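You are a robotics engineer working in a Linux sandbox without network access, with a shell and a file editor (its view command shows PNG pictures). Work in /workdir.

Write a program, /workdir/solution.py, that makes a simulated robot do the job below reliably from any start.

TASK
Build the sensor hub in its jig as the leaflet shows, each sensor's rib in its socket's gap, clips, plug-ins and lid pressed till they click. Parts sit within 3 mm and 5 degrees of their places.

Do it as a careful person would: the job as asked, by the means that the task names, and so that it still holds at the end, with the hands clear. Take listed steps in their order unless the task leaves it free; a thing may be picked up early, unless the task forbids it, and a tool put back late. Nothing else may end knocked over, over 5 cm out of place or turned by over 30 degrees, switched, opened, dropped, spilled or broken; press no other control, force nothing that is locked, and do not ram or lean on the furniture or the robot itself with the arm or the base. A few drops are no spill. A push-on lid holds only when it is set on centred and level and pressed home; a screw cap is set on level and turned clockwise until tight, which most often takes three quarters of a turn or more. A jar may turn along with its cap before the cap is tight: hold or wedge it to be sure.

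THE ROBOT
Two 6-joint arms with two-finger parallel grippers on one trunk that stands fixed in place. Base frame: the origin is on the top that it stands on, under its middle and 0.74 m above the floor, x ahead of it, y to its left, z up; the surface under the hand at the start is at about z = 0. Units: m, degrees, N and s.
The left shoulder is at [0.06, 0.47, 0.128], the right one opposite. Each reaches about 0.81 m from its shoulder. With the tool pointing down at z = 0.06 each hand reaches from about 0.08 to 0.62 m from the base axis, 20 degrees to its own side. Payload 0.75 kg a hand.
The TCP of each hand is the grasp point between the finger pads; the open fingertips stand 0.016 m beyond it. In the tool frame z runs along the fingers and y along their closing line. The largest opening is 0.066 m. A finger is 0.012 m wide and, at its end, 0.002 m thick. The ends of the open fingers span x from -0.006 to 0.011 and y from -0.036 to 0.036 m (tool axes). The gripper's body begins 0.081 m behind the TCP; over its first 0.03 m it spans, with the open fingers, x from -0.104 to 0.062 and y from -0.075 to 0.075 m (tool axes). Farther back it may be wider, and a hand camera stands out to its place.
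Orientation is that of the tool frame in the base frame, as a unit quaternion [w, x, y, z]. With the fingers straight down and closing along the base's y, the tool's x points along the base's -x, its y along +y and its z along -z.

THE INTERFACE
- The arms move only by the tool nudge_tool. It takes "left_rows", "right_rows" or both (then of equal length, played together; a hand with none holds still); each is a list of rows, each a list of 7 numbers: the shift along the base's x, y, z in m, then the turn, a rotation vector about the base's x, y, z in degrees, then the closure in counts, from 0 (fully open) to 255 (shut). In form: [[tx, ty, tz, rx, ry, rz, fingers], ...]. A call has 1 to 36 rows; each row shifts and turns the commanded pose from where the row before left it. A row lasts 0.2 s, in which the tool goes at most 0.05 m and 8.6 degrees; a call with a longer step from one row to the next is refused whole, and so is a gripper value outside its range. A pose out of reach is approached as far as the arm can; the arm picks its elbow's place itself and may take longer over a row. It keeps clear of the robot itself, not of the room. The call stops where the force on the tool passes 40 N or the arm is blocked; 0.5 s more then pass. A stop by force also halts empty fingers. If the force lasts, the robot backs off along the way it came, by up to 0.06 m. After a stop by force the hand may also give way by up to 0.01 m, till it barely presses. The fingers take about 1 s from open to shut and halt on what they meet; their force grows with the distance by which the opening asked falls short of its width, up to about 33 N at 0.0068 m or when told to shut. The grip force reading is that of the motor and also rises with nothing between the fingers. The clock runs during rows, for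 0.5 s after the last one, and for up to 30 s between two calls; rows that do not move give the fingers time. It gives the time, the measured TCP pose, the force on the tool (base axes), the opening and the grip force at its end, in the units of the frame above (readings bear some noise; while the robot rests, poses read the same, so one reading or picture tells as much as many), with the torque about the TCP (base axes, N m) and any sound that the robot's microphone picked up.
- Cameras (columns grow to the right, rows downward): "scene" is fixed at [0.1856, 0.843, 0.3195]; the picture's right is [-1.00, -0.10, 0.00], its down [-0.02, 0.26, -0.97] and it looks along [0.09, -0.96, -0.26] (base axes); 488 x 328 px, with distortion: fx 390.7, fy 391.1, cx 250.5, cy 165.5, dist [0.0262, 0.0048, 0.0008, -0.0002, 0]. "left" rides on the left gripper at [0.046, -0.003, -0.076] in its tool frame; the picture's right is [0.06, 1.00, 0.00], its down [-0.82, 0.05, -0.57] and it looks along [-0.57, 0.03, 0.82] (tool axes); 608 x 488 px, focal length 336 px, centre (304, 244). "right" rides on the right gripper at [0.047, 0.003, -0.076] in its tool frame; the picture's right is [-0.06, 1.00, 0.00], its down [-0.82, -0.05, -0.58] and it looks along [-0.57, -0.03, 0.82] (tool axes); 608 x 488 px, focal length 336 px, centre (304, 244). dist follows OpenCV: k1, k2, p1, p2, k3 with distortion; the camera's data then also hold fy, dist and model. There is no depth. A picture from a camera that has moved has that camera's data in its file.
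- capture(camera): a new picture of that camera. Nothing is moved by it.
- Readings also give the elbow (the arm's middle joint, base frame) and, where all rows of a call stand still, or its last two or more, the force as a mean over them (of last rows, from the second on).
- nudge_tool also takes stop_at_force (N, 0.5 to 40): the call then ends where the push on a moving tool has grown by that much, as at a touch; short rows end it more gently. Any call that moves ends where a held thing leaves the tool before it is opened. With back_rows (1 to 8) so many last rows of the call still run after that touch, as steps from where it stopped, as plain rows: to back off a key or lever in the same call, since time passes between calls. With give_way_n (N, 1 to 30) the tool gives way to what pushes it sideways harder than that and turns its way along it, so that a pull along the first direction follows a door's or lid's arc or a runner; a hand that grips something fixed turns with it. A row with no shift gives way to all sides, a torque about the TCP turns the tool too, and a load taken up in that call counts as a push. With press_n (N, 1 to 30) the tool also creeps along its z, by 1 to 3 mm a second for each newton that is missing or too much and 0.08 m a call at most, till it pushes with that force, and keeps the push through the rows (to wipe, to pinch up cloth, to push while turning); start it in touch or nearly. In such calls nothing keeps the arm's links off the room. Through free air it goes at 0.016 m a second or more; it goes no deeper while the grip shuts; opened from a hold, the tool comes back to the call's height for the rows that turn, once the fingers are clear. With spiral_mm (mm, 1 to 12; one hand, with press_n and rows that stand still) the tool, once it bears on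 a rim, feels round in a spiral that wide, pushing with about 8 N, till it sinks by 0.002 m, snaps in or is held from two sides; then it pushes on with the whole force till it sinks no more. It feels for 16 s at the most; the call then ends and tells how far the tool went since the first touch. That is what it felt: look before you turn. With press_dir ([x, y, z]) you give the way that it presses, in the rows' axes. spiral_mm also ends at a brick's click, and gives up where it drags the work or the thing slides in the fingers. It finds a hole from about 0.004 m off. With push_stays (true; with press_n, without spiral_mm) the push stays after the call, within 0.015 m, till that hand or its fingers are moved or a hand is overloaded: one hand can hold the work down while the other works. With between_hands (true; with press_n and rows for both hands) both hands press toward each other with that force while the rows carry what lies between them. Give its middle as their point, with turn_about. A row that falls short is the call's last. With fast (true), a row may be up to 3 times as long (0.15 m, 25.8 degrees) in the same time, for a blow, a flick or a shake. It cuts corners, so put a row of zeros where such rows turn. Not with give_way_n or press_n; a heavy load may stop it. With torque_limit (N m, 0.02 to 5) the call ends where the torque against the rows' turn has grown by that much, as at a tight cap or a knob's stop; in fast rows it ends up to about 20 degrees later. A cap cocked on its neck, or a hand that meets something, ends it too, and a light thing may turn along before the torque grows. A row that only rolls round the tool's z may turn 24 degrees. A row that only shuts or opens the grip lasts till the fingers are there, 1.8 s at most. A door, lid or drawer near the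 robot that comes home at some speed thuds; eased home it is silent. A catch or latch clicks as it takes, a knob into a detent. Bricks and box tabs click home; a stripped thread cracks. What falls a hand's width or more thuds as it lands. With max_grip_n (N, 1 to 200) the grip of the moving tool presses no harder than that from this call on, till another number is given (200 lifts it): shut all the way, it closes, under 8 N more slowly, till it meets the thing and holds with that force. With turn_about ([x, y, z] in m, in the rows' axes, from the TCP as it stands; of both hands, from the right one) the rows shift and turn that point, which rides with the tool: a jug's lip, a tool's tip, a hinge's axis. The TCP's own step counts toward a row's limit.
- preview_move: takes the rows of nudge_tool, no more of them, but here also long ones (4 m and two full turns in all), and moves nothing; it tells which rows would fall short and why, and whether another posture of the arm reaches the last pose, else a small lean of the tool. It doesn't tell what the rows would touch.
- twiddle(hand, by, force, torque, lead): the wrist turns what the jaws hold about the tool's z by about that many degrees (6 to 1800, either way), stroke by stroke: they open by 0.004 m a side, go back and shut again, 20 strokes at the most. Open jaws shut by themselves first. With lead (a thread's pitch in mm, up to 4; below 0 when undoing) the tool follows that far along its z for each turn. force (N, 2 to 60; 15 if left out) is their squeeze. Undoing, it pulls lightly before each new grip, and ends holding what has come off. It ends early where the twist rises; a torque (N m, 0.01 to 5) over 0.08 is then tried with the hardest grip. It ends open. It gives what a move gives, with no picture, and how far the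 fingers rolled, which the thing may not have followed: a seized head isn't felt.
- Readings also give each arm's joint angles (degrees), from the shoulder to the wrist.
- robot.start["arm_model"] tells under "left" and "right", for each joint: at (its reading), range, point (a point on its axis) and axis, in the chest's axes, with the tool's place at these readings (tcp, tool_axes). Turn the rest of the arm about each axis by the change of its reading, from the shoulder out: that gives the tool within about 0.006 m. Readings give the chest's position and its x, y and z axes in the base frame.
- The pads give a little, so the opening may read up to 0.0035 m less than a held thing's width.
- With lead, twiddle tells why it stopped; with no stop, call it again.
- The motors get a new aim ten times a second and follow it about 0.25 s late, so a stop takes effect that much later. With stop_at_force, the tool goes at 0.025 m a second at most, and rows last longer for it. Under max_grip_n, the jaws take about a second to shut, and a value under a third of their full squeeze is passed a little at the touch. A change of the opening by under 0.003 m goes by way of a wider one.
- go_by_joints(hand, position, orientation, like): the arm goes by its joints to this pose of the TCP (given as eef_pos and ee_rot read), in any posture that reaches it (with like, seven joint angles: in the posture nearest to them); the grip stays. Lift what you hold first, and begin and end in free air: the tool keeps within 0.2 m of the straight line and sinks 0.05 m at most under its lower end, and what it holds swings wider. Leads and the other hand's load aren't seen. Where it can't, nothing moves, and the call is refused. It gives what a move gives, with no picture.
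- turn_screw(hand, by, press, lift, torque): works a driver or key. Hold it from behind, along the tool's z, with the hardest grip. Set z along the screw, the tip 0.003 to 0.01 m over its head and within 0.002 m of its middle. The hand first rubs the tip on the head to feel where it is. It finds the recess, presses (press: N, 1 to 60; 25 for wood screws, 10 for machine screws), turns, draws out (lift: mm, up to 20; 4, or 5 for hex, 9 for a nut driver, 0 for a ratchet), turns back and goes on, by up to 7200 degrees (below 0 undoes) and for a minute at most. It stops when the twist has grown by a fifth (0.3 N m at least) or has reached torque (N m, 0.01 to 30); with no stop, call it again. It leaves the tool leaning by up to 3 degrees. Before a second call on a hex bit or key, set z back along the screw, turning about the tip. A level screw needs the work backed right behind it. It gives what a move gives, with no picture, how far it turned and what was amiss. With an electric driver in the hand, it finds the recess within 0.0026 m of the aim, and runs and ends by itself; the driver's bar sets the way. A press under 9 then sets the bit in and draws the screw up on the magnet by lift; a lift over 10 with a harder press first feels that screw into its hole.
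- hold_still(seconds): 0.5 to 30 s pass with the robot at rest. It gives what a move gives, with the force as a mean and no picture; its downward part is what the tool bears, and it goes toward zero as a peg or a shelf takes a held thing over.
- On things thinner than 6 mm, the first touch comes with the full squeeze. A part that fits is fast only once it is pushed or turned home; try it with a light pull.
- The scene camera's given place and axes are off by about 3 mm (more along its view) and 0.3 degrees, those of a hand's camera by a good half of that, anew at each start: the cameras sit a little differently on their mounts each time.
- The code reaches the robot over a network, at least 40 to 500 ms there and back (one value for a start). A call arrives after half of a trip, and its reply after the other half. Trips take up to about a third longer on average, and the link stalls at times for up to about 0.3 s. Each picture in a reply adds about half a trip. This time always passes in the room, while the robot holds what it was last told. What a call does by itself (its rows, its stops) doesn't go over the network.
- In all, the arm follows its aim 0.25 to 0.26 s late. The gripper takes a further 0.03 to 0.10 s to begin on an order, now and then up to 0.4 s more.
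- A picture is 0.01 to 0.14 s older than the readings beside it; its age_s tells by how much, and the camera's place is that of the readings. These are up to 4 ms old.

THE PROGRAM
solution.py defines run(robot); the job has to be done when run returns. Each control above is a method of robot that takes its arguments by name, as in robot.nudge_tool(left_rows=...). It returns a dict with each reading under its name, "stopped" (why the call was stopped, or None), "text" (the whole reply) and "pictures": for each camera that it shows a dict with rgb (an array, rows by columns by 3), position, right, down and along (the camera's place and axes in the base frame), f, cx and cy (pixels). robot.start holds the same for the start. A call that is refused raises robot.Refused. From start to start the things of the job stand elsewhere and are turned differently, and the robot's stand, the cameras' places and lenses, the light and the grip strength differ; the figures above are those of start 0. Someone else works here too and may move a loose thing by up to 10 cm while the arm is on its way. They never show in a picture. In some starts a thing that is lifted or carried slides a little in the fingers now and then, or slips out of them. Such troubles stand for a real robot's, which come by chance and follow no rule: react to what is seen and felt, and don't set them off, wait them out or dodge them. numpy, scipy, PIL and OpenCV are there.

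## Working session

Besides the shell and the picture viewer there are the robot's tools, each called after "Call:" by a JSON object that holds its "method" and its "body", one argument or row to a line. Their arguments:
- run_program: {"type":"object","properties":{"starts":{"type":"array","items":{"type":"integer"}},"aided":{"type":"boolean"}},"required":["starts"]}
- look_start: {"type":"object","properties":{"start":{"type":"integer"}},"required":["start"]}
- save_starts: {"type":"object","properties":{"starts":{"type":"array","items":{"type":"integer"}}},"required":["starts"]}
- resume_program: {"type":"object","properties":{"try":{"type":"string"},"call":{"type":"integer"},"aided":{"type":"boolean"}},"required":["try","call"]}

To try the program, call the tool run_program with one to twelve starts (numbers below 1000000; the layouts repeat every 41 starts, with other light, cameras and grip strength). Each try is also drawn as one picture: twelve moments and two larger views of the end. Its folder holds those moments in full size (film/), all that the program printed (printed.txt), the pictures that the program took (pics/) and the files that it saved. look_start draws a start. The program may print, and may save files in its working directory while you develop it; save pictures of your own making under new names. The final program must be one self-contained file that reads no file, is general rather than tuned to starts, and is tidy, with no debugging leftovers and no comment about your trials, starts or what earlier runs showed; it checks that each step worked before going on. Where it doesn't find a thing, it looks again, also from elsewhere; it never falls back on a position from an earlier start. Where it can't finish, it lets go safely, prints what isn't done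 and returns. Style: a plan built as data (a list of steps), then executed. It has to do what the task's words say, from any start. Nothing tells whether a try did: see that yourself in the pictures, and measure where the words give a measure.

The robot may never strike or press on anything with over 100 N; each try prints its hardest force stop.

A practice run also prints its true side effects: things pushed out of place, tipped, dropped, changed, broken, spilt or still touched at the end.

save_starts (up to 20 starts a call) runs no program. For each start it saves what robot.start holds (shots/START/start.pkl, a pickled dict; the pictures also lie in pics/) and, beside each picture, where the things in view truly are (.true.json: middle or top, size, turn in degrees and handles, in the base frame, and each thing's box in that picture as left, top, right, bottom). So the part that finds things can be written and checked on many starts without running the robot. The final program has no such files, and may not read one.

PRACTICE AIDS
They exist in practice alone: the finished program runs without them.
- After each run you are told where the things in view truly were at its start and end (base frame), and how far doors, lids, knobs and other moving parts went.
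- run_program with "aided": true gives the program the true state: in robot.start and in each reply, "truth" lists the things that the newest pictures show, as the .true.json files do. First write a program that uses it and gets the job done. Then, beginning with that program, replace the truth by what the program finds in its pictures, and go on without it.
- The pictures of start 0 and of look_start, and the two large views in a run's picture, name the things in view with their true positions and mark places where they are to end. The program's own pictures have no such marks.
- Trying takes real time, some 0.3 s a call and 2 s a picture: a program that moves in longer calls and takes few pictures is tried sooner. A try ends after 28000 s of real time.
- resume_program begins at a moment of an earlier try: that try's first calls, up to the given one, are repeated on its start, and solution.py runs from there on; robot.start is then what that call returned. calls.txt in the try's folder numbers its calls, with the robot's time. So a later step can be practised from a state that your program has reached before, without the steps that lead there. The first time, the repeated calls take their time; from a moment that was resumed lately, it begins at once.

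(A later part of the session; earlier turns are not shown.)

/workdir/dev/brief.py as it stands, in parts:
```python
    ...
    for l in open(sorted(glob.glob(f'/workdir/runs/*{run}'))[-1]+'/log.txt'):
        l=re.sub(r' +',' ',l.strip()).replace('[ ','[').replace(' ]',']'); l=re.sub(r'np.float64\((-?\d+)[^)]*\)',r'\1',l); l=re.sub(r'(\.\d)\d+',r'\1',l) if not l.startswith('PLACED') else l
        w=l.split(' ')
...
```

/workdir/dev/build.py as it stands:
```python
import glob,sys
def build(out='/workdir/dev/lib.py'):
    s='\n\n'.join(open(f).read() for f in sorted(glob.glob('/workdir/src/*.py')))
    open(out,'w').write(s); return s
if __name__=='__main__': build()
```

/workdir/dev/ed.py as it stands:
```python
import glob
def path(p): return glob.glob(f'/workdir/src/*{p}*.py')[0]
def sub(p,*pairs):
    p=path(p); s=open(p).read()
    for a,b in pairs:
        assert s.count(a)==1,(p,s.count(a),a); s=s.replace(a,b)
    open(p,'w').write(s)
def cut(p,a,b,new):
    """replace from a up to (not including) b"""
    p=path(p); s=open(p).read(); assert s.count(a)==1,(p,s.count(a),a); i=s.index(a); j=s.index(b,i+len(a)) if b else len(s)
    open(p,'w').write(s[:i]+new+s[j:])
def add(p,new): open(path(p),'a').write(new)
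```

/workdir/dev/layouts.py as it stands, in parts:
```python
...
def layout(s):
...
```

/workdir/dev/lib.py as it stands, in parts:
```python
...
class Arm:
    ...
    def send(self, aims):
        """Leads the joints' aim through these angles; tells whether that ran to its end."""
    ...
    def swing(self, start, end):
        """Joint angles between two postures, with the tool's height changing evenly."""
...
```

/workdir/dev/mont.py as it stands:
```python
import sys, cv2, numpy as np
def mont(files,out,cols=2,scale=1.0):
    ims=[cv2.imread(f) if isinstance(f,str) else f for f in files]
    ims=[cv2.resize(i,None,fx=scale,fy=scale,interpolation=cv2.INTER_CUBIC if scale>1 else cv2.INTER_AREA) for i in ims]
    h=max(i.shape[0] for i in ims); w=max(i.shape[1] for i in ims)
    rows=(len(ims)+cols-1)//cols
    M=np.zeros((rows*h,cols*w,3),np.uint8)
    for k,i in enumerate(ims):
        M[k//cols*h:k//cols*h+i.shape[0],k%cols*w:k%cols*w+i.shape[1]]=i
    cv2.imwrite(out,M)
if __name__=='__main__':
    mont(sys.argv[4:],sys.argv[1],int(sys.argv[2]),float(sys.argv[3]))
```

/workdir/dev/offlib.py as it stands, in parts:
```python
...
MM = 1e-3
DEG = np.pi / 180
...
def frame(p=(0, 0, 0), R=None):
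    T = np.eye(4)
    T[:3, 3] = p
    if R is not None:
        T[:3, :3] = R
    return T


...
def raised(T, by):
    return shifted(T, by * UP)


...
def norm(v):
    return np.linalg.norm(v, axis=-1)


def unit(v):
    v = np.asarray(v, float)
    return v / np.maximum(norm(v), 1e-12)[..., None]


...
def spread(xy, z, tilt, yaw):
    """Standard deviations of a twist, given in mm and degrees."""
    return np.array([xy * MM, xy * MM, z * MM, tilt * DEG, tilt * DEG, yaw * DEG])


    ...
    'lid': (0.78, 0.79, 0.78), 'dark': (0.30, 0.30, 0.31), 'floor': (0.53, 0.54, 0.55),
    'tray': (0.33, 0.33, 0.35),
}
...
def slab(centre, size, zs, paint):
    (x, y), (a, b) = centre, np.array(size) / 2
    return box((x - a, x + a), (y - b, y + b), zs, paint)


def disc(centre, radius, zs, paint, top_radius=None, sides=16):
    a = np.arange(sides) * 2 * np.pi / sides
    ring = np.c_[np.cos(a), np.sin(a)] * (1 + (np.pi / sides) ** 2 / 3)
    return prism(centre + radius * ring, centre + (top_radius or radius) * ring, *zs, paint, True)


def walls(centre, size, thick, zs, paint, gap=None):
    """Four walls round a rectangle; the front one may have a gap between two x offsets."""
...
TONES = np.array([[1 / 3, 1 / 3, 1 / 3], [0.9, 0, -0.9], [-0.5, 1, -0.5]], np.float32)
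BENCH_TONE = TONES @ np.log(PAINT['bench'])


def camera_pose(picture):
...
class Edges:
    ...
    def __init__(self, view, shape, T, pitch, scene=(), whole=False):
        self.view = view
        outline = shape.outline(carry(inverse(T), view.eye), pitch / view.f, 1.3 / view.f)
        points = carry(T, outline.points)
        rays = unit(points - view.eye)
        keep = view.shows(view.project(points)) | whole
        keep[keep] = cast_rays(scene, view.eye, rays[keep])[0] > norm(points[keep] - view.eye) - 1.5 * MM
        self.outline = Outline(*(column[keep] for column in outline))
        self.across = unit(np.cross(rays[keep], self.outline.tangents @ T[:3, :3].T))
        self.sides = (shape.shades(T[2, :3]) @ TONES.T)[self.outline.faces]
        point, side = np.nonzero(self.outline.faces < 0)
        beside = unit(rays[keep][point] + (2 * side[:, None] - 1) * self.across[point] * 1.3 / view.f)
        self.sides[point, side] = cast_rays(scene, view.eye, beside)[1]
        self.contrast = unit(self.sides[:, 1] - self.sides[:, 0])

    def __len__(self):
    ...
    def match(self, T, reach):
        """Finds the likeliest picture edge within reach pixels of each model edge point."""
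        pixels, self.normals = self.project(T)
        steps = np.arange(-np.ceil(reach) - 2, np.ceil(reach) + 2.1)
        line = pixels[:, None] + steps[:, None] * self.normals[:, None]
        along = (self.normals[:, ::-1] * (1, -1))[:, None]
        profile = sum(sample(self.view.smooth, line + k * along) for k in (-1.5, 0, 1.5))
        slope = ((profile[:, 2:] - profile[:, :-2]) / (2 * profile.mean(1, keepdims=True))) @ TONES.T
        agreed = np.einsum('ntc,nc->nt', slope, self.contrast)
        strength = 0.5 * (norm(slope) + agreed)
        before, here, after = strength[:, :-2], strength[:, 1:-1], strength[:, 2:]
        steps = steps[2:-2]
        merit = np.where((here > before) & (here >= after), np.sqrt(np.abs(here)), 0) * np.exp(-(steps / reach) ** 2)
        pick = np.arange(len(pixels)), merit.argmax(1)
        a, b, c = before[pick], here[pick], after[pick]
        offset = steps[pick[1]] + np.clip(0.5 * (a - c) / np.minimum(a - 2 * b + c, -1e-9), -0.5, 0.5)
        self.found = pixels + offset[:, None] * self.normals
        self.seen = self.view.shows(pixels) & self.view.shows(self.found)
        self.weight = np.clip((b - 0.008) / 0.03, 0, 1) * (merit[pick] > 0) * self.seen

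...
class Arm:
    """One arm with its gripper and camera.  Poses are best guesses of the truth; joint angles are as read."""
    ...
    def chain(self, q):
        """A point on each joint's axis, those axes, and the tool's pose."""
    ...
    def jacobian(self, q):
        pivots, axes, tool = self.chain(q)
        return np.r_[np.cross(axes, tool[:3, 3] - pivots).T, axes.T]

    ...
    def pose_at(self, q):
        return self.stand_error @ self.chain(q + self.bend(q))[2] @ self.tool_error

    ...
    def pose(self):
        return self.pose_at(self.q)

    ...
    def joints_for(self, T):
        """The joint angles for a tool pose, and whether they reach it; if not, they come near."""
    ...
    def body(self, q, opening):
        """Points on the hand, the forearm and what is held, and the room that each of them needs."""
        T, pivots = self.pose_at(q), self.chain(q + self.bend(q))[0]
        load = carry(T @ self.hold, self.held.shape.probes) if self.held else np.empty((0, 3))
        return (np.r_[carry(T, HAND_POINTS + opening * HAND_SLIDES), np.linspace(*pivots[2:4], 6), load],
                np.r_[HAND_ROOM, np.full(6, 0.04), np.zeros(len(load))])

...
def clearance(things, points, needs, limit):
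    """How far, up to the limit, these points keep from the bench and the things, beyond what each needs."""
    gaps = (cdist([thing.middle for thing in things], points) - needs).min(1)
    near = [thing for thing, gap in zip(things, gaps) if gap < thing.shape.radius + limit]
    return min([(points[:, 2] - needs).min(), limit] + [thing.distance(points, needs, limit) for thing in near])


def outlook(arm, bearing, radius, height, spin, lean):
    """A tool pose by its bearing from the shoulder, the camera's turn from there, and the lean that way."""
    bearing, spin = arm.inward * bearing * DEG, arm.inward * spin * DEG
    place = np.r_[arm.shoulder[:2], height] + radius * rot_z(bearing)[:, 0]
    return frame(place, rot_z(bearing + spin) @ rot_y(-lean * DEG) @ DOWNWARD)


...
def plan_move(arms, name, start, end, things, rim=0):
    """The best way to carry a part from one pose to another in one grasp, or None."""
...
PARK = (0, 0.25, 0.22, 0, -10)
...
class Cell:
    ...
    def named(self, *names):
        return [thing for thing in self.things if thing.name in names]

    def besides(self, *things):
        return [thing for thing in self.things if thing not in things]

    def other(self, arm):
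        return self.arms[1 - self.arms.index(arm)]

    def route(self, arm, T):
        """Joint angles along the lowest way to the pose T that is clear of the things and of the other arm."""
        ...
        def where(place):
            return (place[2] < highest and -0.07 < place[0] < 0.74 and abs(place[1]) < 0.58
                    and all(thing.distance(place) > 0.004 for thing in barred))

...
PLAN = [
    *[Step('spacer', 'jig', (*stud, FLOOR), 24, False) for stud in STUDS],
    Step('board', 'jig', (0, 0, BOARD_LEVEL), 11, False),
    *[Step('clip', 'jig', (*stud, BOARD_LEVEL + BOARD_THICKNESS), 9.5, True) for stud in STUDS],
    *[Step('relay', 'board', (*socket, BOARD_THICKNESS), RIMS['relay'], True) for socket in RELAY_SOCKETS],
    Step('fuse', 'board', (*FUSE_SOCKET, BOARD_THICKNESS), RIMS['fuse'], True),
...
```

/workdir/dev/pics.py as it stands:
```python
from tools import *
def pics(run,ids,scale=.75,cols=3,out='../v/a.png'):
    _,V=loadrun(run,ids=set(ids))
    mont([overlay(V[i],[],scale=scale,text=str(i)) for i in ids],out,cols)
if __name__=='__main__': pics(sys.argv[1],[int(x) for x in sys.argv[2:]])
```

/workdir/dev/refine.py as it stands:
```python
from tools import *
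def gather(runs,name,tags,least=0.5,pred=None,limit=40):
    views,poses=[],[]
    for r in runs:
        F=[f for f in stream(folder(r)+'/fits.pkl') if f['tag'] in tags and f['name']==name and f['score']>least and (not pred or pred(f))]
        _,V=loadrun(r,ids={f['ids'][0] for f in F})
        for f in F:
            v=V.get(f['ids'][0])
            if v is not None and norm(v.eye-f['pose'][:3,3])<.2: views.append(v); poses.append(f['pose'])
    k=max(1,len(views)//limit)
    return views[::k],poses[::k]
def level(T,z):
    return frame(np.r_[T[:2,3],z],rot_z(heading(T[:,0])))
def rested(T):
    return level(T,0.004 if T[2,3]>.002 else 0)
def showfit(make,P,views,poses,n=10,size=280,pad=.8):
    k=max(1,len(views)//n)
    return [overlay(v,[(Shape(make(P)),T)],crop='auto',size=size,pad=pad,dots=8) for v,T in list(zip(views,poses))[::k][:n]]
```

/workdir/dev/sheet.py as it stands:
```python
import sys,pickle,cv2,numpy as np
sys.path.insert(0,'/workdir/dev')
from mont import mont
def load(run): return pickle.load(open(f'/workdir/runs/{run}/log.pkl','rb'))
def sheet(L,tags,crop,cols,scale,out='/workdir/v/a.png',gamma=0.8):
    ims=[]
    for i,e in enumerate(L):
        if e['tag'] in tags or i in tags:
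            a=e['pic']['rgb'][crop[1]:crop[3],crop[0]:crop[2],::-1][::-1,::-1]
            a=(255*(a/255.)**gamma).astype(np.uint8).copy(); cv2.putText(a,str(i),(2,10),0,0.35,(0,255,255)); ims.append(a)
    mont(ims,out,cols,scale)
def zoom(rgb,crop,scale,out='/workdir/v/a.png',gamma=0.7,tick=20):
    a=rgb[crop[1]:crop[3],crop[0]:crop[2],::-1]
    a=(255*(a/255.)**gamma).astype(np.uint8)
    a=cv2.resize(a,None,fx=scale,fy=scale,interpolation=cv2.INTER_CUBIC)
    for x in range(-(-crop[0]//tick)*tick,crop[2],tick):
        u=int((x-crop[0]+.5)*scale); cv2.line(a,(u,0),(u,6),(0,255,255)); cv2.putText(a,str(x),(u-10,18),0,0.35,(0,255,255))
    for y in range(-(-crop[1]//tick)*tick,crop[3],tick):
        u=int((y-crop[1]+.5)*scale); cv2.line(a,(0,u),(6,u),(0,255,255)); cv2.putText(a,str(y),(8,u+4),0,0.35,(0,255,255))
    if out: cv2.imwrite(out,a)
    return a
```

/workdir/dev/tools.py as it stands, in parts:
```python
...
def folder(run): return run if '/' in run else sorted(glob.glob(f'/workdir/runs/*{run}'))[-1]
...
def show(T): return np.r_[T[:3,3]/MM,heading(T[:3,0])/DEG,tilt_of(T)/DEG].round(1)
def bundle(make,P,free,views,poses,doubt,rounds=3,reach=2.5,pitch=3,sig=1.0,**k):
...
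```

View /workdir/v/a.png

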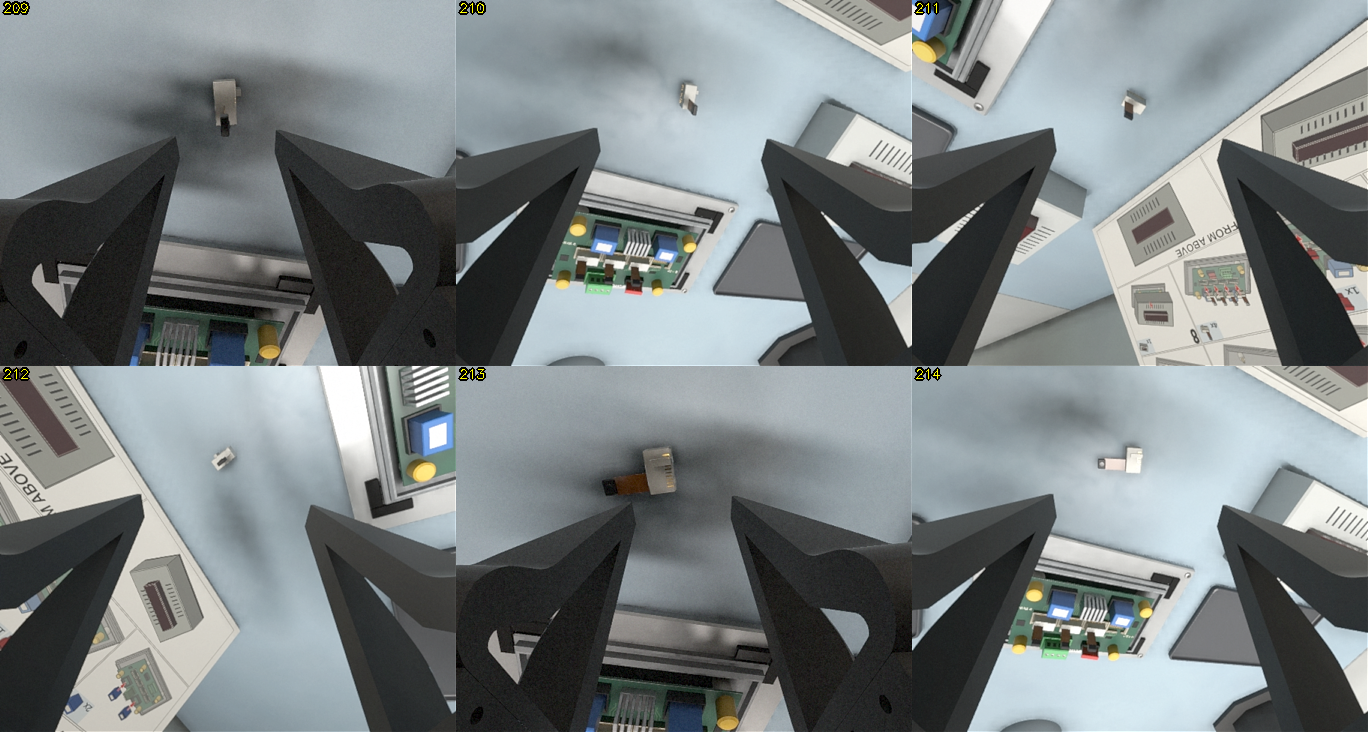

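```bash
cd /workdir/dev && cat >> tools.py <<'E'
def state(run,call):
    sys.modules['lib']=lib
    b,n=pickle.load(open(folder(run)+f'/state_{call}.pkl','rb')); return b
E
cat > t1.py <<'E'
from tools import *
b=state('014_start38',1103)
Arm.allows=lambda *a:True
part=[t for t in b.named('sensor') if t not in b.fixed][0]
step=PLAN[-2]; goal=b.named('board')[0].pose@frame(np.array(step.at)*MM)
m=plan_move(b.arms,'sensor',part.pose,goal,b.besides(part),3.6)
a=m.arm; o=b.other(a); o.q=o.joints_for(outlook(o,*PARK))[0]; a.opening=.04
T=raised(m.start.tool,.02)@frame((0,0,-.02))
p=b.route(a,T)
for q in p: print((q/DEG).round(0),(a.pose_at(q)[:3,3]/MM).round(), round(clearance(b.things,*a.body(q,.04),.05)/MM))
print([(t.name,show(t.pose)) for t in b.named('lid','leaflet')])
E
python3 t1.py; grep -n "^110[5-8]" ../runs/014_start38/calls.txt | cut -c1-300; head -3 ../runs/014_start38/calls.txt | cut -c1-300
```

```text
[  1.  -1.  91.  -2. 104.   0.] [ 312. -467.  238.] 50
[  1.  -1.  91.  -2. 104.   0.] [ 312. -467.  238.] 50
[  3.   2.  90.  -2. 101.  -6.] [ 331. -457.  230.] 50
[  5.   5.  88.  -2.  99. -12.] [ 349. -445.  223.] 50
[  7.   8.  86.  -2.  98. -18.] [ 367. -433.  215.] 50
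[ 10.  11.  83.  -2.  96. -25.] [ 384. -418.  207.] 50
[ 12.  14.  81.  -3.  94. -31.] [ 400. -403.  200.] 50
[ 14.  17.  78.  -3.  93. -37.] [ 416. -386.  192.] 50
[ 16.  20.  76.  -3.  92. -43.] [ 430. -368.  184.] 50
[ 18.  23.  73.  -3.  90. -49.] [ 443. -349.  177.] 50
[ 21.  27.  70.  -4.  89. -56.] [ 455. -328.  169.] 50
[ 23.  30.  67.  -4.  89. -62.] [ 466. -307.  161.] 50
[ 25.  33.  64.  -4.  88. -68.] [ 475. -285.  154.] 50
[ 27.  36.  61.  -4.  87. -74.] [ 483. -262.  146.] 50
[ 29.  39.  57.  -5.  87. -80.] [ 489. -239.  138.] 50
[ 32.  42.  54.  -5.  86. -87.] [ 493. -215.  131.] 48
[ 34.  45.  50.  -5.  86. -93.] [ 496. -191.  123.] 40
[ 36.  48.  46.  -5.  86. -99.] [ 497. -167.  115.] 32
[  38.   50.   43.   -6.   86. -105.] [ 496. -142.  108.] 24
[  40.   53.   39.   -6.   86. -112.] [ 494. -118.  100.] 26
[  43.   56.   35.   -6.   86. -118.] [489. -93.  92.] 29
[  45.   59.   31.   -6.   86. -124.] [483. -69.  85.] 36
[  47.   62.   27.   -6.   86. -131.] [475. -46.  77.] 26
[  49.   65.   23.   -7.   87. -137.] [466. -23.  69.] 16
[  52.   69.   18.   -7.   87. -143.] [455.  -1.  62.] 18
[  52.   69.   18.   -7.   87. -143.] [455.  -1.  62.] 18
[  52.   69.   18.   -7.   87. -143.] [455.  -1.  61.] 18
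[('lid', array([ 458.5, -219.7,    0. ,   90.8,    0. ])), ('leaflet', array([654.2,  13.4,   3.3, -85.7,   0.3]))]
1105:1105 1761.5 s nudge_tool
1106:1106 1769.4 s nudge_tool
1107:1107 1773.2 s nudge_tool
1108:1108 1773.3 s capture
1 4.2 s nudge_tool
2 9.3 s nudge_tool
3 11.3 s nudge_tool
```

```bash
cd /workdir && sed -n '/CHECKPOINT 670/,/CHECKPOINT 886/p' runs/014_start3/log.txt | grep preview | sed 's/  */ /g;s/c[0-9]* preview//' | sed 's/[0-9.]\+/N/g' | sort | uniq -c | sort -rn | head; sed -n '/CHECKPOINT 670/,/CHECKPOINT 886/p' runs/014_start3/log.txt | sed 's/  */ /g' | cut -c1-200 | head -12;  sed -n '/CHECKPOINT 670/,/CHECKPOINT 886/p' runs/014_start3/log.txt | grep -c preview; cat dev/layouts.py | head -30
```

```text
    150   N row N (row N: the arm would meet the robot's body; short by N m and N degrees; no clear posture reaches the las
      6   N every row is in reach
      5   N row N, N (row N: the arm is stretched; short by N m and N degrees; another posture of the arm reaches the last p
      1   N row N, N, N, N, N (row N: the arm is stretched; short by N m and N degrees; another posture of the arm reache
CHECKPOINT 670 Step(part='block', on='board', at=(-20, -32, 1.6), entry=5.9, clicks=True)
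 c671 t1165.5 r955 r 2 [231. 33.5 86.2] F [-3.1 -4.8 -1.5] o 36.3 0.1 
 c672 preview 13 row 13 (row 13: the arm would meet the robot's body; short by 0.075 m and 0.0 degrees; no clear posture reaches the las
 c673 t1167.6 r956 r 2 [229.9 33.2 80.2] F [ 9.1 12.2 -0.5] o 32.4 0.1 
 c674 preview 12 row 12 (row 12: the arm would meet the robot's body; short by 0.074 m and 0.0 degrees; no clear posture reaches the las
 c675 preview 12 row 12 (row 12: the arm would meet the robot's body; short by 0.074 m and 0.0 degrees; no clear posture reaches the las
 c676 preview 12 row 12 (row 12: the arm would meet the robot's body; short by 0.074 m and 0.0 degrees; no clear posture reaches the las
 c677 preview 12 row 12 (row 12: the arm would meet the robot's body; short by 0.074 m and 0.0 degrees; no clear posture reaches the las
 c678 preview 12 row 12 (row 12: the arm would meet the robot's body; short by 0.074 m and 0.0 degrees; no clear posture reaches the las
 c679 preview 12 row 12 (row 12: the arm would meet the robot's body; short by 0.074 m and 0.0 degrees; no clear posture reaches the las
 c680 preview 12 row 12 (row 12: the arm would meet the robot's body; short by 0.074 m and 0.0 degrees; no clear posture reaches the las
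 c681 preview 12 row 12 (row 12: the arm would meet the robot's body; short by 0.074 m and 0.0 degrees; no clear posture reaches the las
162
import json,glob,numpy as np,cv2
from mont import mont
def layout(s):
    out=[]
    for k in (s,s+41,s+82):
        for c in ('left','right','scene'):
            try: T=json.load(open(f'/workdir/shots/{k}/pics/000_{c}.true.json'))['things']
            except Exception: continue
            for t in T:
                if not any(o['name']==t['name'] and np.linalg.norm(np.subtract(o['centre'],t['centre']))<.003 for o in out): out.append(t)
    return out
if __name__=='__main__':
    ims=[]; names={}
    col={'hub board':(0,100,0),'white spacer':(255,255,255),'yellow board clip':(0,220,255),'flex sensor':(255,0,255),'blue relay':(255,0,0),'green terminal block':(0,255,0)}
    for s in range(41):
        a=np.full((170,240,3),150,np.uint8); f=lambda p:(int(120-p[1]*200),int(150-p[0]*200))
        for y in (.47,-.47): cv2.circle(a,f((.06,y)),118,(120,120,120)); cv2.circle(a,f((.06,y)),10,(0,0,0))
        cv2.circle(a,f((0,0)),9,(0,0,0))
        for t in layout(s):
            names[t['name']]=names.get(t['name'],0)+1
            c,sz,y=t['centre'],t['size'],np.radians(t['yaw']); R=np.array([[np.cos(y),-np.sin(y)],[np.sin(y),np.cos(y)]])
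            P=np.array([f(np.array(c[:2])+R@(np.array(k)*sz[:2]/2)) for k in ((1,1),(1,-1),(-1,-1),(-1,1))])
            cv2.polylines(a,[P],True,col.get(t['name'],(0,0,255)))
        cv2.putText(a,str(s),(2,12),0,.4,0); cv2.rectangle(a,(0,0),(239,169),0); ims.append(a)
    mont(ims,'/workdir/v/a.png',7); print(names)
```

```bash
cd /workdir
cat > dev/exp_rebase.py <<'E'
import pickle
from lib import *
def run(robot):
    D=[]; rng=np.random.default_rng(1)
    arms=[Arm(robot,s) for s in ('left','right')]
    def rec(a,tag):
        r=a.reply; D.append(dict(side=a.side,tag=tag,q=a.q.copy(),aim=a.aim.copy(),F=np.array(r[a.side+'_ft_force']),T=np.array(r[a.side+'_torque']),text=r['text']))
    for a in arms:
        a.send(a.swing(a.q,a.joints_for(outlook(a,0,.25,.22,0,-10))[0])); rec(a,'park')
    for a in arms:
        for r in (.3,.45,.58):
            T=outlook(a,10,r,.14,0,0); q=a.joints_for(T)[0]
            a.send(a.swing(a.aim,q)+[q,q]); rec(a,f'big{r}')
            a.send([q]*3); rec(a,'rest')
            for dz in (10,20,30,20,10,0,-10,20,16,12,8,4,0,4,8,12,16,20):
                q=a.joints_for(raised(T,dz*MM))[0]
                a.send([*np.linspace(a.aim,q,4)[1:],q,q]); rec(a,f'z{dz}')
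                if dz in (30,-10): a.send([q]*3); rec(a,'rest')
        a.send(a.swing(a.aim,a.joints_for(outlook(a,0,.25,.22,0,-10))[0])); rec(a,'park')
    pickle.dump((robot.start,D),open('exp.pkl','wb'))
E
cat > solution.py <<'E'
import os, sys
os.environ['OPENBLAS_NUM_THREADS'] = '1'
sys.path.insert(0, '/workdir/dev')
from exp_rebase import run
E
```

```text
(no output)
```

Call:
{"method": "run_program", "body": {
  "starts": [38]
}}

```text
start 38: the program ran to its end; ended at 223 s after 136 calls; force stops 0; side effects: none; picture: runs/015_start38/film.png
truly, at the start (base frame, m): hub board middle [0.459, 0.347, 0.012], turned 94.0 degrees; white spacer middle [0.37, 0.358, 0.007], turned -115.0 degrees; white spacer middle [0.14, -0.037, 0.007], turned -163.0 degrees; white spacer middle [0.533, 0.252, 0.007], turned -118.0 degrees; yellow board clip middle [0.432, 0.061, 0.007], turned 46.0 degrees; yellow board clip middle [0.403, 0.125, 0.007], turned -100.0 degrees; yellow board clip middle [0.425, -0.062, 0.007], turned 46.0 degrees; yellow board clip middle [0.412, 0.244, 0.007], turned 27.0 degrees; flex sensor middle [0.138, -0.266, 0.018], turned 18.0 degrees; flex sensor middle [0.467, -0.004, 0.018], turned 14.0 degrees; flex sensor middle [0.091, 0.013, 0.018], turned -159.0 degrees; flex sensor middle [0.429, -0.358, 0.018], turned -80.0 degrees; blue relay middle [0.129, -0.223, 0.012], turned 123.0 degrees; blue relay middle [0.243, -0.297, 0.016], turned 128.0 degrees; green terminal block middle [0.405, -0.417, 0.01], turned -176.0 degrees; red fuse middle [0.359, -0.312, 0.013], turned -13.0 degrees
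truly, at the end (base frame, m): hub board middle [0.459, 0.347, 0.012], turned 94.0 degrees; white spacer middle [0.37, 0.358, 0.007], turned -115.0 degrees; white spacer middle [0.14, -0.037, 0.007], turned -163.0 degrees; white spacer middle [0.533, 0.252, 0.007], turned -118.0 degrees; yellow board clip middle [0.432, 0.061, 0.007], turned 46.0 degrees; yellow board clip middle [0.403, 0.125, 0.007], turned -100.0 degrees; yellow board clip middle [0.425, -0.062, 0.007], turned 46.0 degrees; yellow board clip middle [0.412, 0.244, 0.007], turned 27.0 degrees; flex sensor middle [0.467, -0.004, 0.018], turned 14.0 degrees; flex sensor middle [0.091, 0.013, 0.018], turned -159.0 degrees; flex sensor middle [0.429, -0.358, 0.018], turned -80.0 degrees; blue relay middle [0.243, -0.297, 0.016], turned 128.0 degrees; green terminal block middle [0.405, -0.417, 0.01], turned -176.0 degrees; red fuse middle [0.359, -0.312, 0.013], turned -13.0 degrees; hub lid middle [0.455, -0.225, 0.033], turned -90.0 degrees; plug-in tray middle [0.29, -0.265, 0.005], turned -90.0 degrees
```

```bash
cd /workdir/dev && cat > t1.py <<'E'
from tools import *
S,D=pickle.load(open(folder('015_start38')+'/exp.pkl','rb'))
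R=type('R',(),dict(start=S)); A={s:Arm(R,s) for s in ('left','right')}
for d in D:
    if d['side']=='left': continue
    a=A[d['side']]; q=d['q']; tau=a.jacobian(q).T@np.r_[d['F'],d['T']]
    print(d['tag'].ljust(7),((a.chain(d['aim'])[2]-a.chain(q)[2])[[0,2],3]/MM).round(1),((d['aim']-q)/DEG)[[1,2,4]],tau[[1,2,4]])
print(D[5]['text'])
E
python3 t1.py | sed 's/  */ /g'
```

```text
park [-2.2 -4. ] [-0.59 1.29 -1.03] [ 0.2 -0.96 -0.85]
big0.3 [ 0.2 -7.9] [ 0.6 0.95 -1.49] [-0.52 -0.47 0.13]
rest [ 0.4 -7.6] [ 0.61 0.88 -1.46] [-0.37 -0.62 0.03]
z10 [ 3.3 -0.3] [ 0.01 0.04 -1.09] [ 0.55 0.68 -0.06]
z20 [3.1 1.8] [-0.31 -0.05 -0.96] [ 0.92 0.54 -0.39]
z30 [2.8 1.3] [-0.35 0.09 -1.08] [ 0.79 0.35 -0.41]
rest [2.6 1. ] [-0.33 0.13 -1.08] [ 0.63 0.22 -0.4 ]
z20 [ 0.4 -6. ] [ 0.12 1.05 -1.58] [-0.03 -0.81 -0.34]
z10 [ 1. -7.4] [ 0.59 0.86 -1.49] [-0.67 -0.83 0.03]
z0 [ 1. -8.4] [ 0.75 0.9 -1.59] [-0.46 -0.51 0.11]
z-10 [ 1.4 -8.3] [ 0.86 0.77 -1.59] [-0.72 -0.82 0.05]
rest [ 1.4 -8. ] [ 0.82 0.74 -1.57] [-0.28 -0.29 0.06]
z20 [3.1 1.5] [-0.3 0. -1.03] [ 0.66 0.38 -0.34]
z16 [ 2.2 -2.6] [-0.09 0.59 -1.54] [ 0.2 -0.75 -0.46]
z12 [ 0.6 -6. ] [ 0.11 1.06 -1.71] [-0.56 -1.6 -0.55]
z8 [ 0.7 -6.8] [ 0.34 1. -1.63] [-0.45 -1.08 -0.25]
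z4 [ 0.6 -8.2] [ 0.55 1.06 -1.7 ] [-0.47 -0.61 0.01]
z0 [ 1.4 -8.4] [ 0.8 0.84 -1.62] [-0.81 -1.04 -0.04]
z4 [ 2.5 -4.3] [ 0.54 0.29 -1.17] [0.05 0.62 0.2 ]
z8 [ 4.3 -1.7] [ 0.34 -0.02 -1.23] [0.45 0.88 0.15]
z12 [ 3.5 -0.9] [ 0.13 0.04 -1.11] [0.98 1.4 0.15]
z16 [ 3.4 -0.3] [-0.08 0.14 -1.24] [ 0.73 0.95 -0.05]
z20 [3.1 1.1] [-0.23 0.01 -1.03] [ 0.71 0.41 -0.34]
big0.45 [ 3.6 -1.7] [ 0.42 -0.31 -0.72] [0.74 2.07 1.09]
rest [ 3.5 -1.8] [ 0.43 -0.3 -0.7 ] [0.56 1.8 0.98]
z10 [3.2 0.1] [ 0.08 -0.15 -0.82] [0.6 1.67 0.91]
z20 [2.8 2.5] [-0.24 -0.13 -0.78] [0.97 1.63 0.65]
z30 [2.8 4. ] [-0.39 -0.19 -0.73] [1.12 1.58 0.52]
rest [2.5 3.7] [-0.4 -0.12 -0.75] [1.26 1.67 0.52]
z20 [ 1.2 -1. ] [-0.21 0.5 -1.03] [-0.77 -1.37 -0.57]
z10 [ 1.5 -3.5] [ 0.09 0.54 -1.14] [-0.68 -1.16 -0.45]
z0 [ 1. -6.] [ 0.35 0.62 -1.11] [-1. -0.9 -0.07]
z-10 [ 1.2 -6. ] [ 0.43 0.5 -1.06] [-0.91 -0.91 -0.13]
rest [ 1.3 -5.7] [ 0.41 0.48 -1.05] [-0.97 -0.6 0.14]
z20 [3. 6.3] [-0.58 -0.35 -0.63] [0.64 0.7 0.09]
z16 [2.6 2.1] [-0.44 0.24 -1.16] [ 0.03 -0.51 -0.27]
z12 [ 1. -0.7] [-0.35 0.65 -1.18] [-0.62 -1.59 -0.8 ]
z8 [ 1.1 -1.9] [-0.2 0.66 -1.2 ] [-0.52 -1.2 -0.55]
z4 [ 1.5 -2.5] [-0.04 0.54 -1.19] [-0.91 -1.53 -0.62]
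z0 [ 1.4 -3.8] [ 0.1 0.59 -1.2 ] [-0.12 -0.66 -0.33]
z4 [1.9 0.1] [-0.06 0.06 -0.71] [0.46 0.84 0.31]
z8 [3.3 2.5] [-0.19 -0.21 -0.78] [0.64 1.24 0.52]
z12 [3. 3.1] [-0.31 -0.14 -0.78] [0.98 1.5 0.54]
z16 [3.3 4.9] [-0.4 -0.35 -0.65] [1.26 1.29 0.26]
z20 [2.9 4.9] [-0.48 -0.23 -0.68] [0.68 1.08 0.38]
big0.58 [ 0.4 -1.2] [-0.09 0.4 -0.48] [-0.68 -0.68 -0.48]
rest [1.3 2. ] [-0.09 -0.22 -0.32] [-0.52 -0.5 -0.32]
z10 [ 0.5 10.1] [-1.09 0.12 -0.37] [ 0.63 0.07 -0.43]
z20 [ 0.6 16.8] [-1.71 -0.02 -0.38] [ 1.05 -0.15 -1.08]
z30 [ 0.5 15. ] [-2.11 1.08 -1.11] [ 1.39 0.6 -0.22]
rest [ 0.3 14.5] [-2.08 1.12 -1.06] [ 1.64 0.73 -0.21]
z20 [1.1 6.1] [-0.97 0.65 -0.89] [-0.06 -0.16 -0.18]
z10 [ 1.1 -1.9] [ 0.03 0.32 -0.58] [-0.58 -0.58 -0.4 ]
z0 [ 1.5 -2.2] [ 0.51 -0.57 -0.13] [-1.09 -0.84 -0.37]
z-10 [ 2.3 -2.3] [ 0.23 -0.01 -0.73] [-0.03 0.49 0.83]
rest [ 2.1 -2.1] [ 0.23 -0.04 -0.67] [-0.19 0.52 0.98]
z20 [ 0.2 14.4] [-1.16 -0.61 0.15] [ 0.65 -0.8 -1.75]
z16 [ 1.6 10.4] [-1.04 -0.06 -0.56] [1.15 0.8 0.31]
z12 [2. 6.7] [-0.54 -0.29 -0.52] [ 0.46 0.06 -0.27]
z8 [2.2 3.4] [-0.14 -0.41 -0.46] [-0.47 -0.37 -0.14]
z4 [2. 0.3] [ 0.13 -0.31 -0.43] [-0.61 0.04 0.57]
z0 [ 2.1 -3.3] [ 0.48 -0.3 -0.46] [-0.35 0.46 0.98]
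z4 [1. 0.4] [ 0.01 -0.11 -0.28] [0.38 0.76 0.82]
z8 [0.7 4. ] [-0.19 -0.41 -0.01] [ 0.09 -0.25 -0.51]
z12 [0.8 7.2] [-0.58 -0.31 -0.13] [-0.16 -0.24 -0.29]
z16 [ 0.9 10.4] [-1.02 -0.09 -0.34] [ 0.85 0.45 -0.02]
z20 [ 0.7 13.1] [-1.24 -0.21 -0.26] [ 0.8 -0.01 -0.68]
park [-2.8 -5.1] [-0.56 1.49 -1.07] [-0.07 -1.37 -0.93]
time_s: 13.2
left_eef_pos: [0.3524, 0.4194, 0.1559]
left_ee_rot: [-0.009, 0.085, 0.996, -0.006]
left_ft_force: [0.6, 1.1, -2.8]
left_mean force: [1.16, -0.06, -3.11]
left_torque: [-0.05, -0.16, -0.01]
left_opening: 0.066
left_gripper_force: 0.0
left_joint angles: [9.3, -9.2, 0.0, 114.3, 0.8, 76.0, -0.8]
left_elbow: [0.0711, 0.4681, 0.4342]
right_eef_pos: [0.3107, -0.4706, 0.2233]
right_ee_rot: [-0.091, 0.001, 0.996, 0.008]
right_ft_force: [3.2, -0.8, 1.1]
right_mean force: [2.81, 0.04, 0.05]
right_torque: [-0.04, -0.07, -0.01]
right_opening: 0.066
right_gripper_force: 0.1
right_joint angles: [-0.7, -13.6, 0.0, 106.2, 0.8, 97.9, -0.5]
right_elbow: [0.0469, -0.4699, 0.4339]
left joints allow a turn about the tool's z of: [170.0, -170.0]
chest position: [-0.0001, -0.0, 0.128]
chest axes: [[1.0, 0.0, 0.0], [0.0, 1.0, 0.0], [0.0, 0.0, 1.0]]
```

```bash
cd /workdir/dev && cat > e.py <<'E'
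from ed import *
sub('30_',("""        self.contrast = unit(self.sides[:, 1] - self.sides[:, 0])
""","""        step = self.sides[:, 1] - self.sides[:, 0]
        self.contrast = unit(step)
        self.shadowed = (norm(step) < 0.7) & (norm(points[keep] - view.eye) < SHADOW_REACH)
"""),
("0.5 * (norm(slope) + agreed)","0.5 * (norm(slope) + np.where(self.shadowed[:, None], np.abs(agreed), agreed))"),
("BENCH_TONE = TONES @ np.log(PAINT['bench'])\n","BENCH_TONE = TONES @ np.log(PAINT['bench'])\nSHADOW_REACH = 0.14     # this near to its camera, the hand's shadow may turn a weak contrast round\n"))
sub('10_',("'tray': (0.33, 0.33, 0.35),","'tray': (0.33, 0.33, 0.35), 'amber': (0.90, 0.68, 0.15),"))
E
python3 e.py; cat > t1.py <<'E'
from refine import *
R=['014_start'+s for s in '19 35 38 3 2 41'.split()]
def spacer(P): return [disc((0,0),P['r'],(0,P['h']),'white'),disc((0,0),P['hole'],(-0.03,P['h']+.03),'grey')]
def clip(P): return [disc((0,0),P['r'],(0,P['h0']),'yellow'),disc((0,0),P['r'],(P['h0'],P['h']),'amber',P['rt']),disc((0,0),P['rt'],(P['h0'],P['h']+.02),'yellow')]
ims=[]
v,p=gather(R,'spacer',['held'],least=.3)
P,p=bundle(spacer,dict(r=6.5,h=13,hole=3.4),['r','h','hole'],v,p,spread(3,.5,1,5),rounds=4); ims+=showfit(spacer,P,v,p,5)
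v,p=gather(R,'clip',['refit'],pred=lambda f:f['pose'][2,2]>.99); p=[rested(T) for T in p]
P,p=bundle(clip,dict(r=6.5,h=14,h0=12.5,rt=5.5),['r','h','h0','rt'],v,p,spread(3,.3,.2,5),rounds=4); ims+=showfit(clip,P,v,p,5)
v,p=gather(R,'clip',['held'])
P,p=bundle(clip,dict(r=6.5,h=14,h0=12.5,rt=5.5),['r','h','h0','rt'],v,p,spread(3,.5,3,5),rounds=4); ims+=showfit(clip,P,v,p,5)
def board(P):
    top=P['top']
    s=[slab((0,0),(P['L'],P['W']),(0,top),'pcb'),slab((0,P['hy']),(P['hl'],P['hw']),(top,P['hb']),'grey')]
    s+=[slab((x*P['fx'],P['hy']),(P['fw'],P['hw']),(P['hb'],P['hh']),'grey') for x in np.linspace(-1,1,6)]
    for stud in STUDS: s+=[disc(stud,P['ring'],(1,top+.02),'gold'),disc(stud,P['hole'],(1,top+.04),'dark')]
    s+=walls((P['fX'],P['fY']),(P['fl'],P['fW']),P['ft'],(top,P['fh']),'black')
    s+=walls((P['bX'],P['bY']),(P['bl'],P['bw']),P['bt'],(top,P['bh']),'green')
    for x in (-3,-1,1,3): s+=walls((x*P['sX'],P['sY']),(P['sl'],P['sw']),P['st'],(top,P['sh']),'beige',(P['g0'],P['g1']))
    for x in (-1,1): s+=walls((x*P['rX'],P['rY']),(P['rl'],P['rw']),P['rt'],(top,P['rh']),'black')
    return s
P=dict(top=1.6,L=133.3,W=91.8,hy=32,hl=22,hw=16,hb=4,fx=10.05,fw=1.9,hh=23.6,ring=5.56,hole=3.4,fX=18,fY=-32,fl=20.9,fW=8,ft=1.5,fh=8.1,bX=-20,bY=-32,bl=30.1,bw=19.1,bt=2.3,bh=7.5,sX=13,sY=0,sl=25.2,sw=15.2,st=2.3,sh=5.2,g0=2.25,g1=6.84,rX=30,rY=32,rl=25.1,rw=20.1,rt=2.3,rh=7.5)
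v,p=gather(R+['010_start35','010_start38'],'board',['refit','held','placed'],least=.4)
print(len(v),[show(T)[2] for T in p])
P,p=bundle(board,P,list(P),v,p,spread(3,.5,.5,5),rounds=4); ims+=showfit(board,P,v,p,5,pad=.4)
print([show(T)[2] for T in p])
mont(ims,'../v/a.png',5)
E
python3 t1.py | sed 's/np.float64//g'
```

```text
scores [0.86 0.87 0.88 0.89 0.89 0.82 0.86 0.91 0.86 0.87 0.81 0.9  0.87 0.81 0.55 0.74 0.88 0.96 0.95 0.98 0.97 0.85 0.82 0.86 0.87 0.86 0.85 0.46 0.44 0.83 0.88 0.83 0.89 0.82 0.9  0.81 0.9  0.9  0.83
 0.8  0.88 0.89 0.87 0.9  0.92 0.78 0.81 0.91 0.93 0.88 0.84 0.9  0.47 0.42 0.4  0.91 0.87 0.91 0.83 0.91 0.89 0.87 0.91 0.74]
r=6.35, h=14.12, hole=3.58
scores [0.82 0.82 0.82 0.77 0.77 0.82 0.88 0.78]
r=6.47, h=14.88(±0.2), h0=12.32(±0.2), rt=5.42
scores [0.65 0.67 0.67 0.65 0.71 0.69 0.7  0.64 0.75 0.7  0.63 0.61 0.81 0.77 0.71 0.65 0.67 0.68 0.72 0.71]
r=6.59, h=14.05(±0.2), h0=12.33(±0.2), rt=5.68
20 [(-0.2), (46.3), (41.4), (27.2), (-0.1), (53.5), (40.9), (27.0), (0.1), (49.4), (39.4), (42.5), (26.9), (26.4), (-0.5), (49.3), (38.4), (36.6), (26.7), (27.5)]
scores [0.79 0.78 0.78 0.78 0.79 0.74 0.75 0.75 0.81 0.78 0.77 0.78 0.76 0.78 0.79 0.78 0.79 0.77 0.76 0.8 ]
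top=1.62, L=132.65, W=91.33, hy=31.95, hl=21.97, hw=16.24, hb=2.04, fx=10.07, fw=2.01, hh=23.64, ring=5.67, hole=3.37, fX=17.67(±0.2), fY=-32.00, fl=20.31(±0.3), fW=7.94, ft=1.58, fh=8.21, bX=-20.06, bY=-32.05, bl=30.03, bw=19.05, bt=2.23, bh=7.81, sX=12.97, sY=-0.09, sl=25.14, sw=15.10, st=2.18, sh=5.19, g0=2.11, g1=6.75, rX=29.99, rY=31.90, rl=25.28, rw=20.31, rt=2.36, rh=7.29
[(-0.1), (46.2), (41.3), (27.2), (0.0), (53.5), (40.8), (27.0), (0.2), (49.4), (39.4), (42.5), (26.7), (26.4), (-0.4), (49.2), (38.3), (36.5), (26.6), (27.2)]
```

View /workdir/v/a.png

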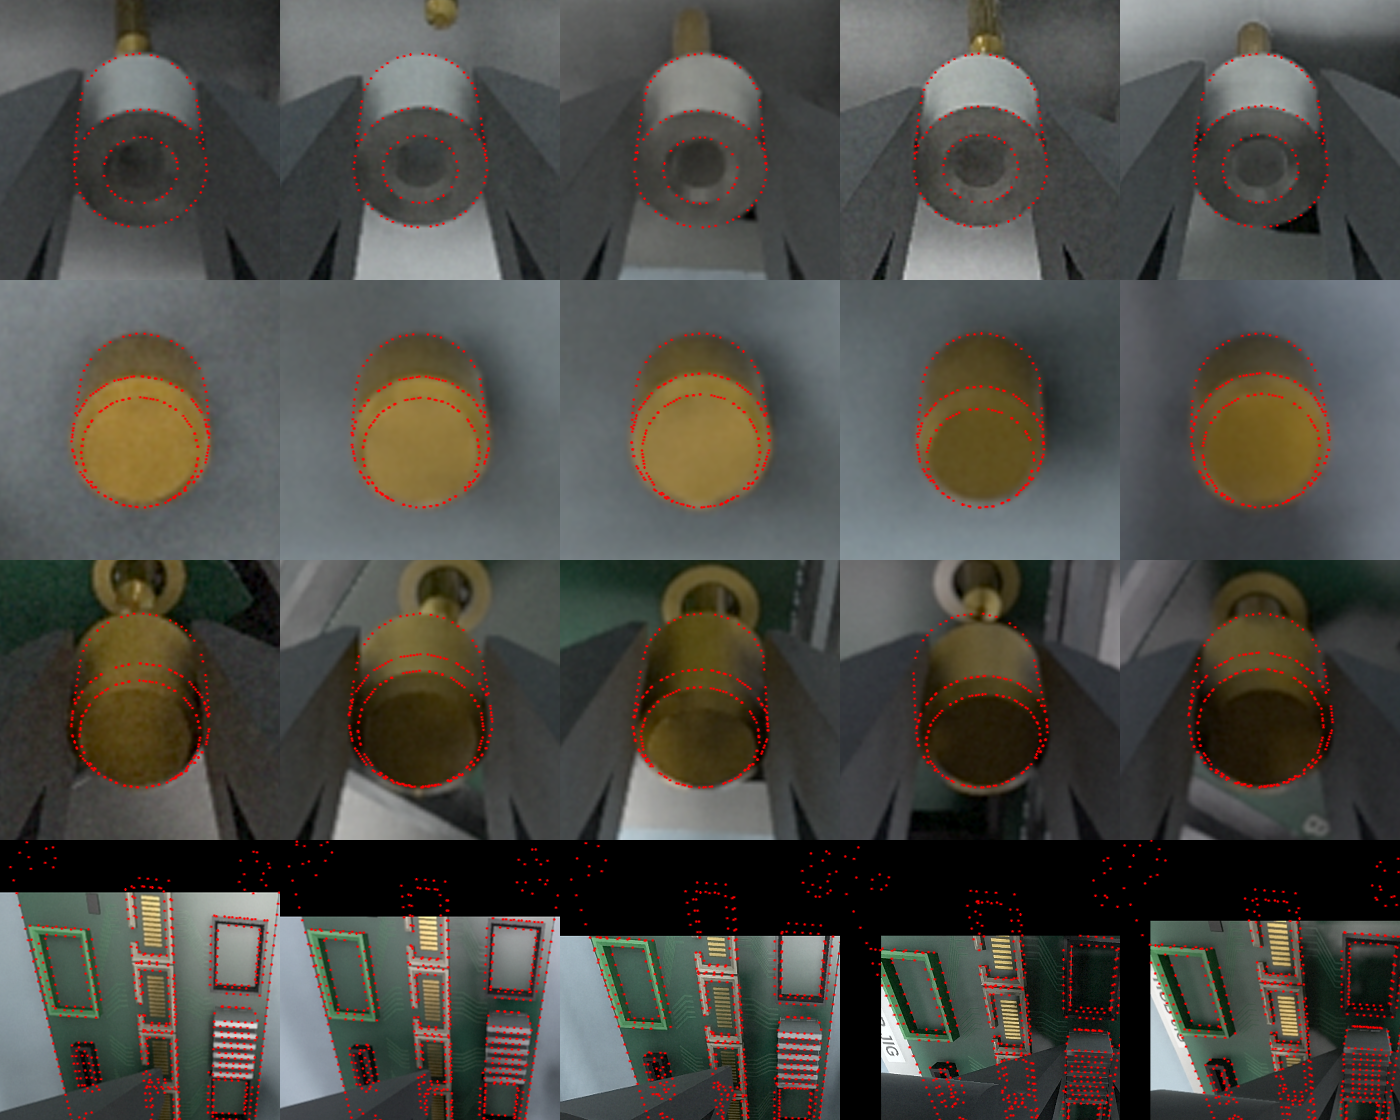

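```bash
cd /workdir/dev && cat > t1.py <<'E'
from layouts import *
from collections import Counter
C={}
for s in range(41):
    for t in layout(s): C.setdefault(t['name'],Counter())[(tuple(t['size']),t['centre'][2])]+=1
for k,c in C.items(): print(k,c.most_common(3))
E
python3 t1.py
```

```text
hub board [(((0.134, 0.092, 0.024), 0.012), 41)]
white spacer [(((0.013, 0.012, 0.013), 0.007), 108), (((0.013, 0.012, 0.013), 0.011), 26), (((0.013, 0.012, 0.013), 0.006), 1)]
yellow board clip [(((0.013, 0.013, 0.014), 0.007), 120), (((0.013, 0.013, 0.014), 0.011), 25)]
flex sensor [(((0.02, 0.013, 0.037), 0.018), 120), (((0.02, 0.013, 0.037), 0.022), 31), (((0.02, 0.013, 0.037), 0.006), 1)]
blue relay [(((0.02, 0.015, 0.024), 0.012), 70), (((0.02, 0.015, 0.024), 0.016), 9), (((0.02, 0.015, 0.024), 0.008), 1)]
green terminal block [(((0.025, 0.014, 0.019), 0.01), 34), (((0.025, 0.014, 0.019), 0.014), 6)]
red fuse [(((0.019, 0.005, 0.019), 0.002), 22), (((0.019, 0.005, 0.019), 0.006), 2), (((0.019, 0.005, 0.019), 0.008), 1)]
hub lid [(((0.17, 0.112, 0.066), 0.033), 19)]
hub base [(((0.17, 0.112, 0.03), 0.023), 10)]
spacer tray [(((0.23, 0.14, 0.01), 0.005), 5)]
plug-in tray [(((0.23, 0.14, 0.011), 0.005), 3)]
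hub leaflet [(((0.42, 0.193, 0.265), 0.133), 2)]
```

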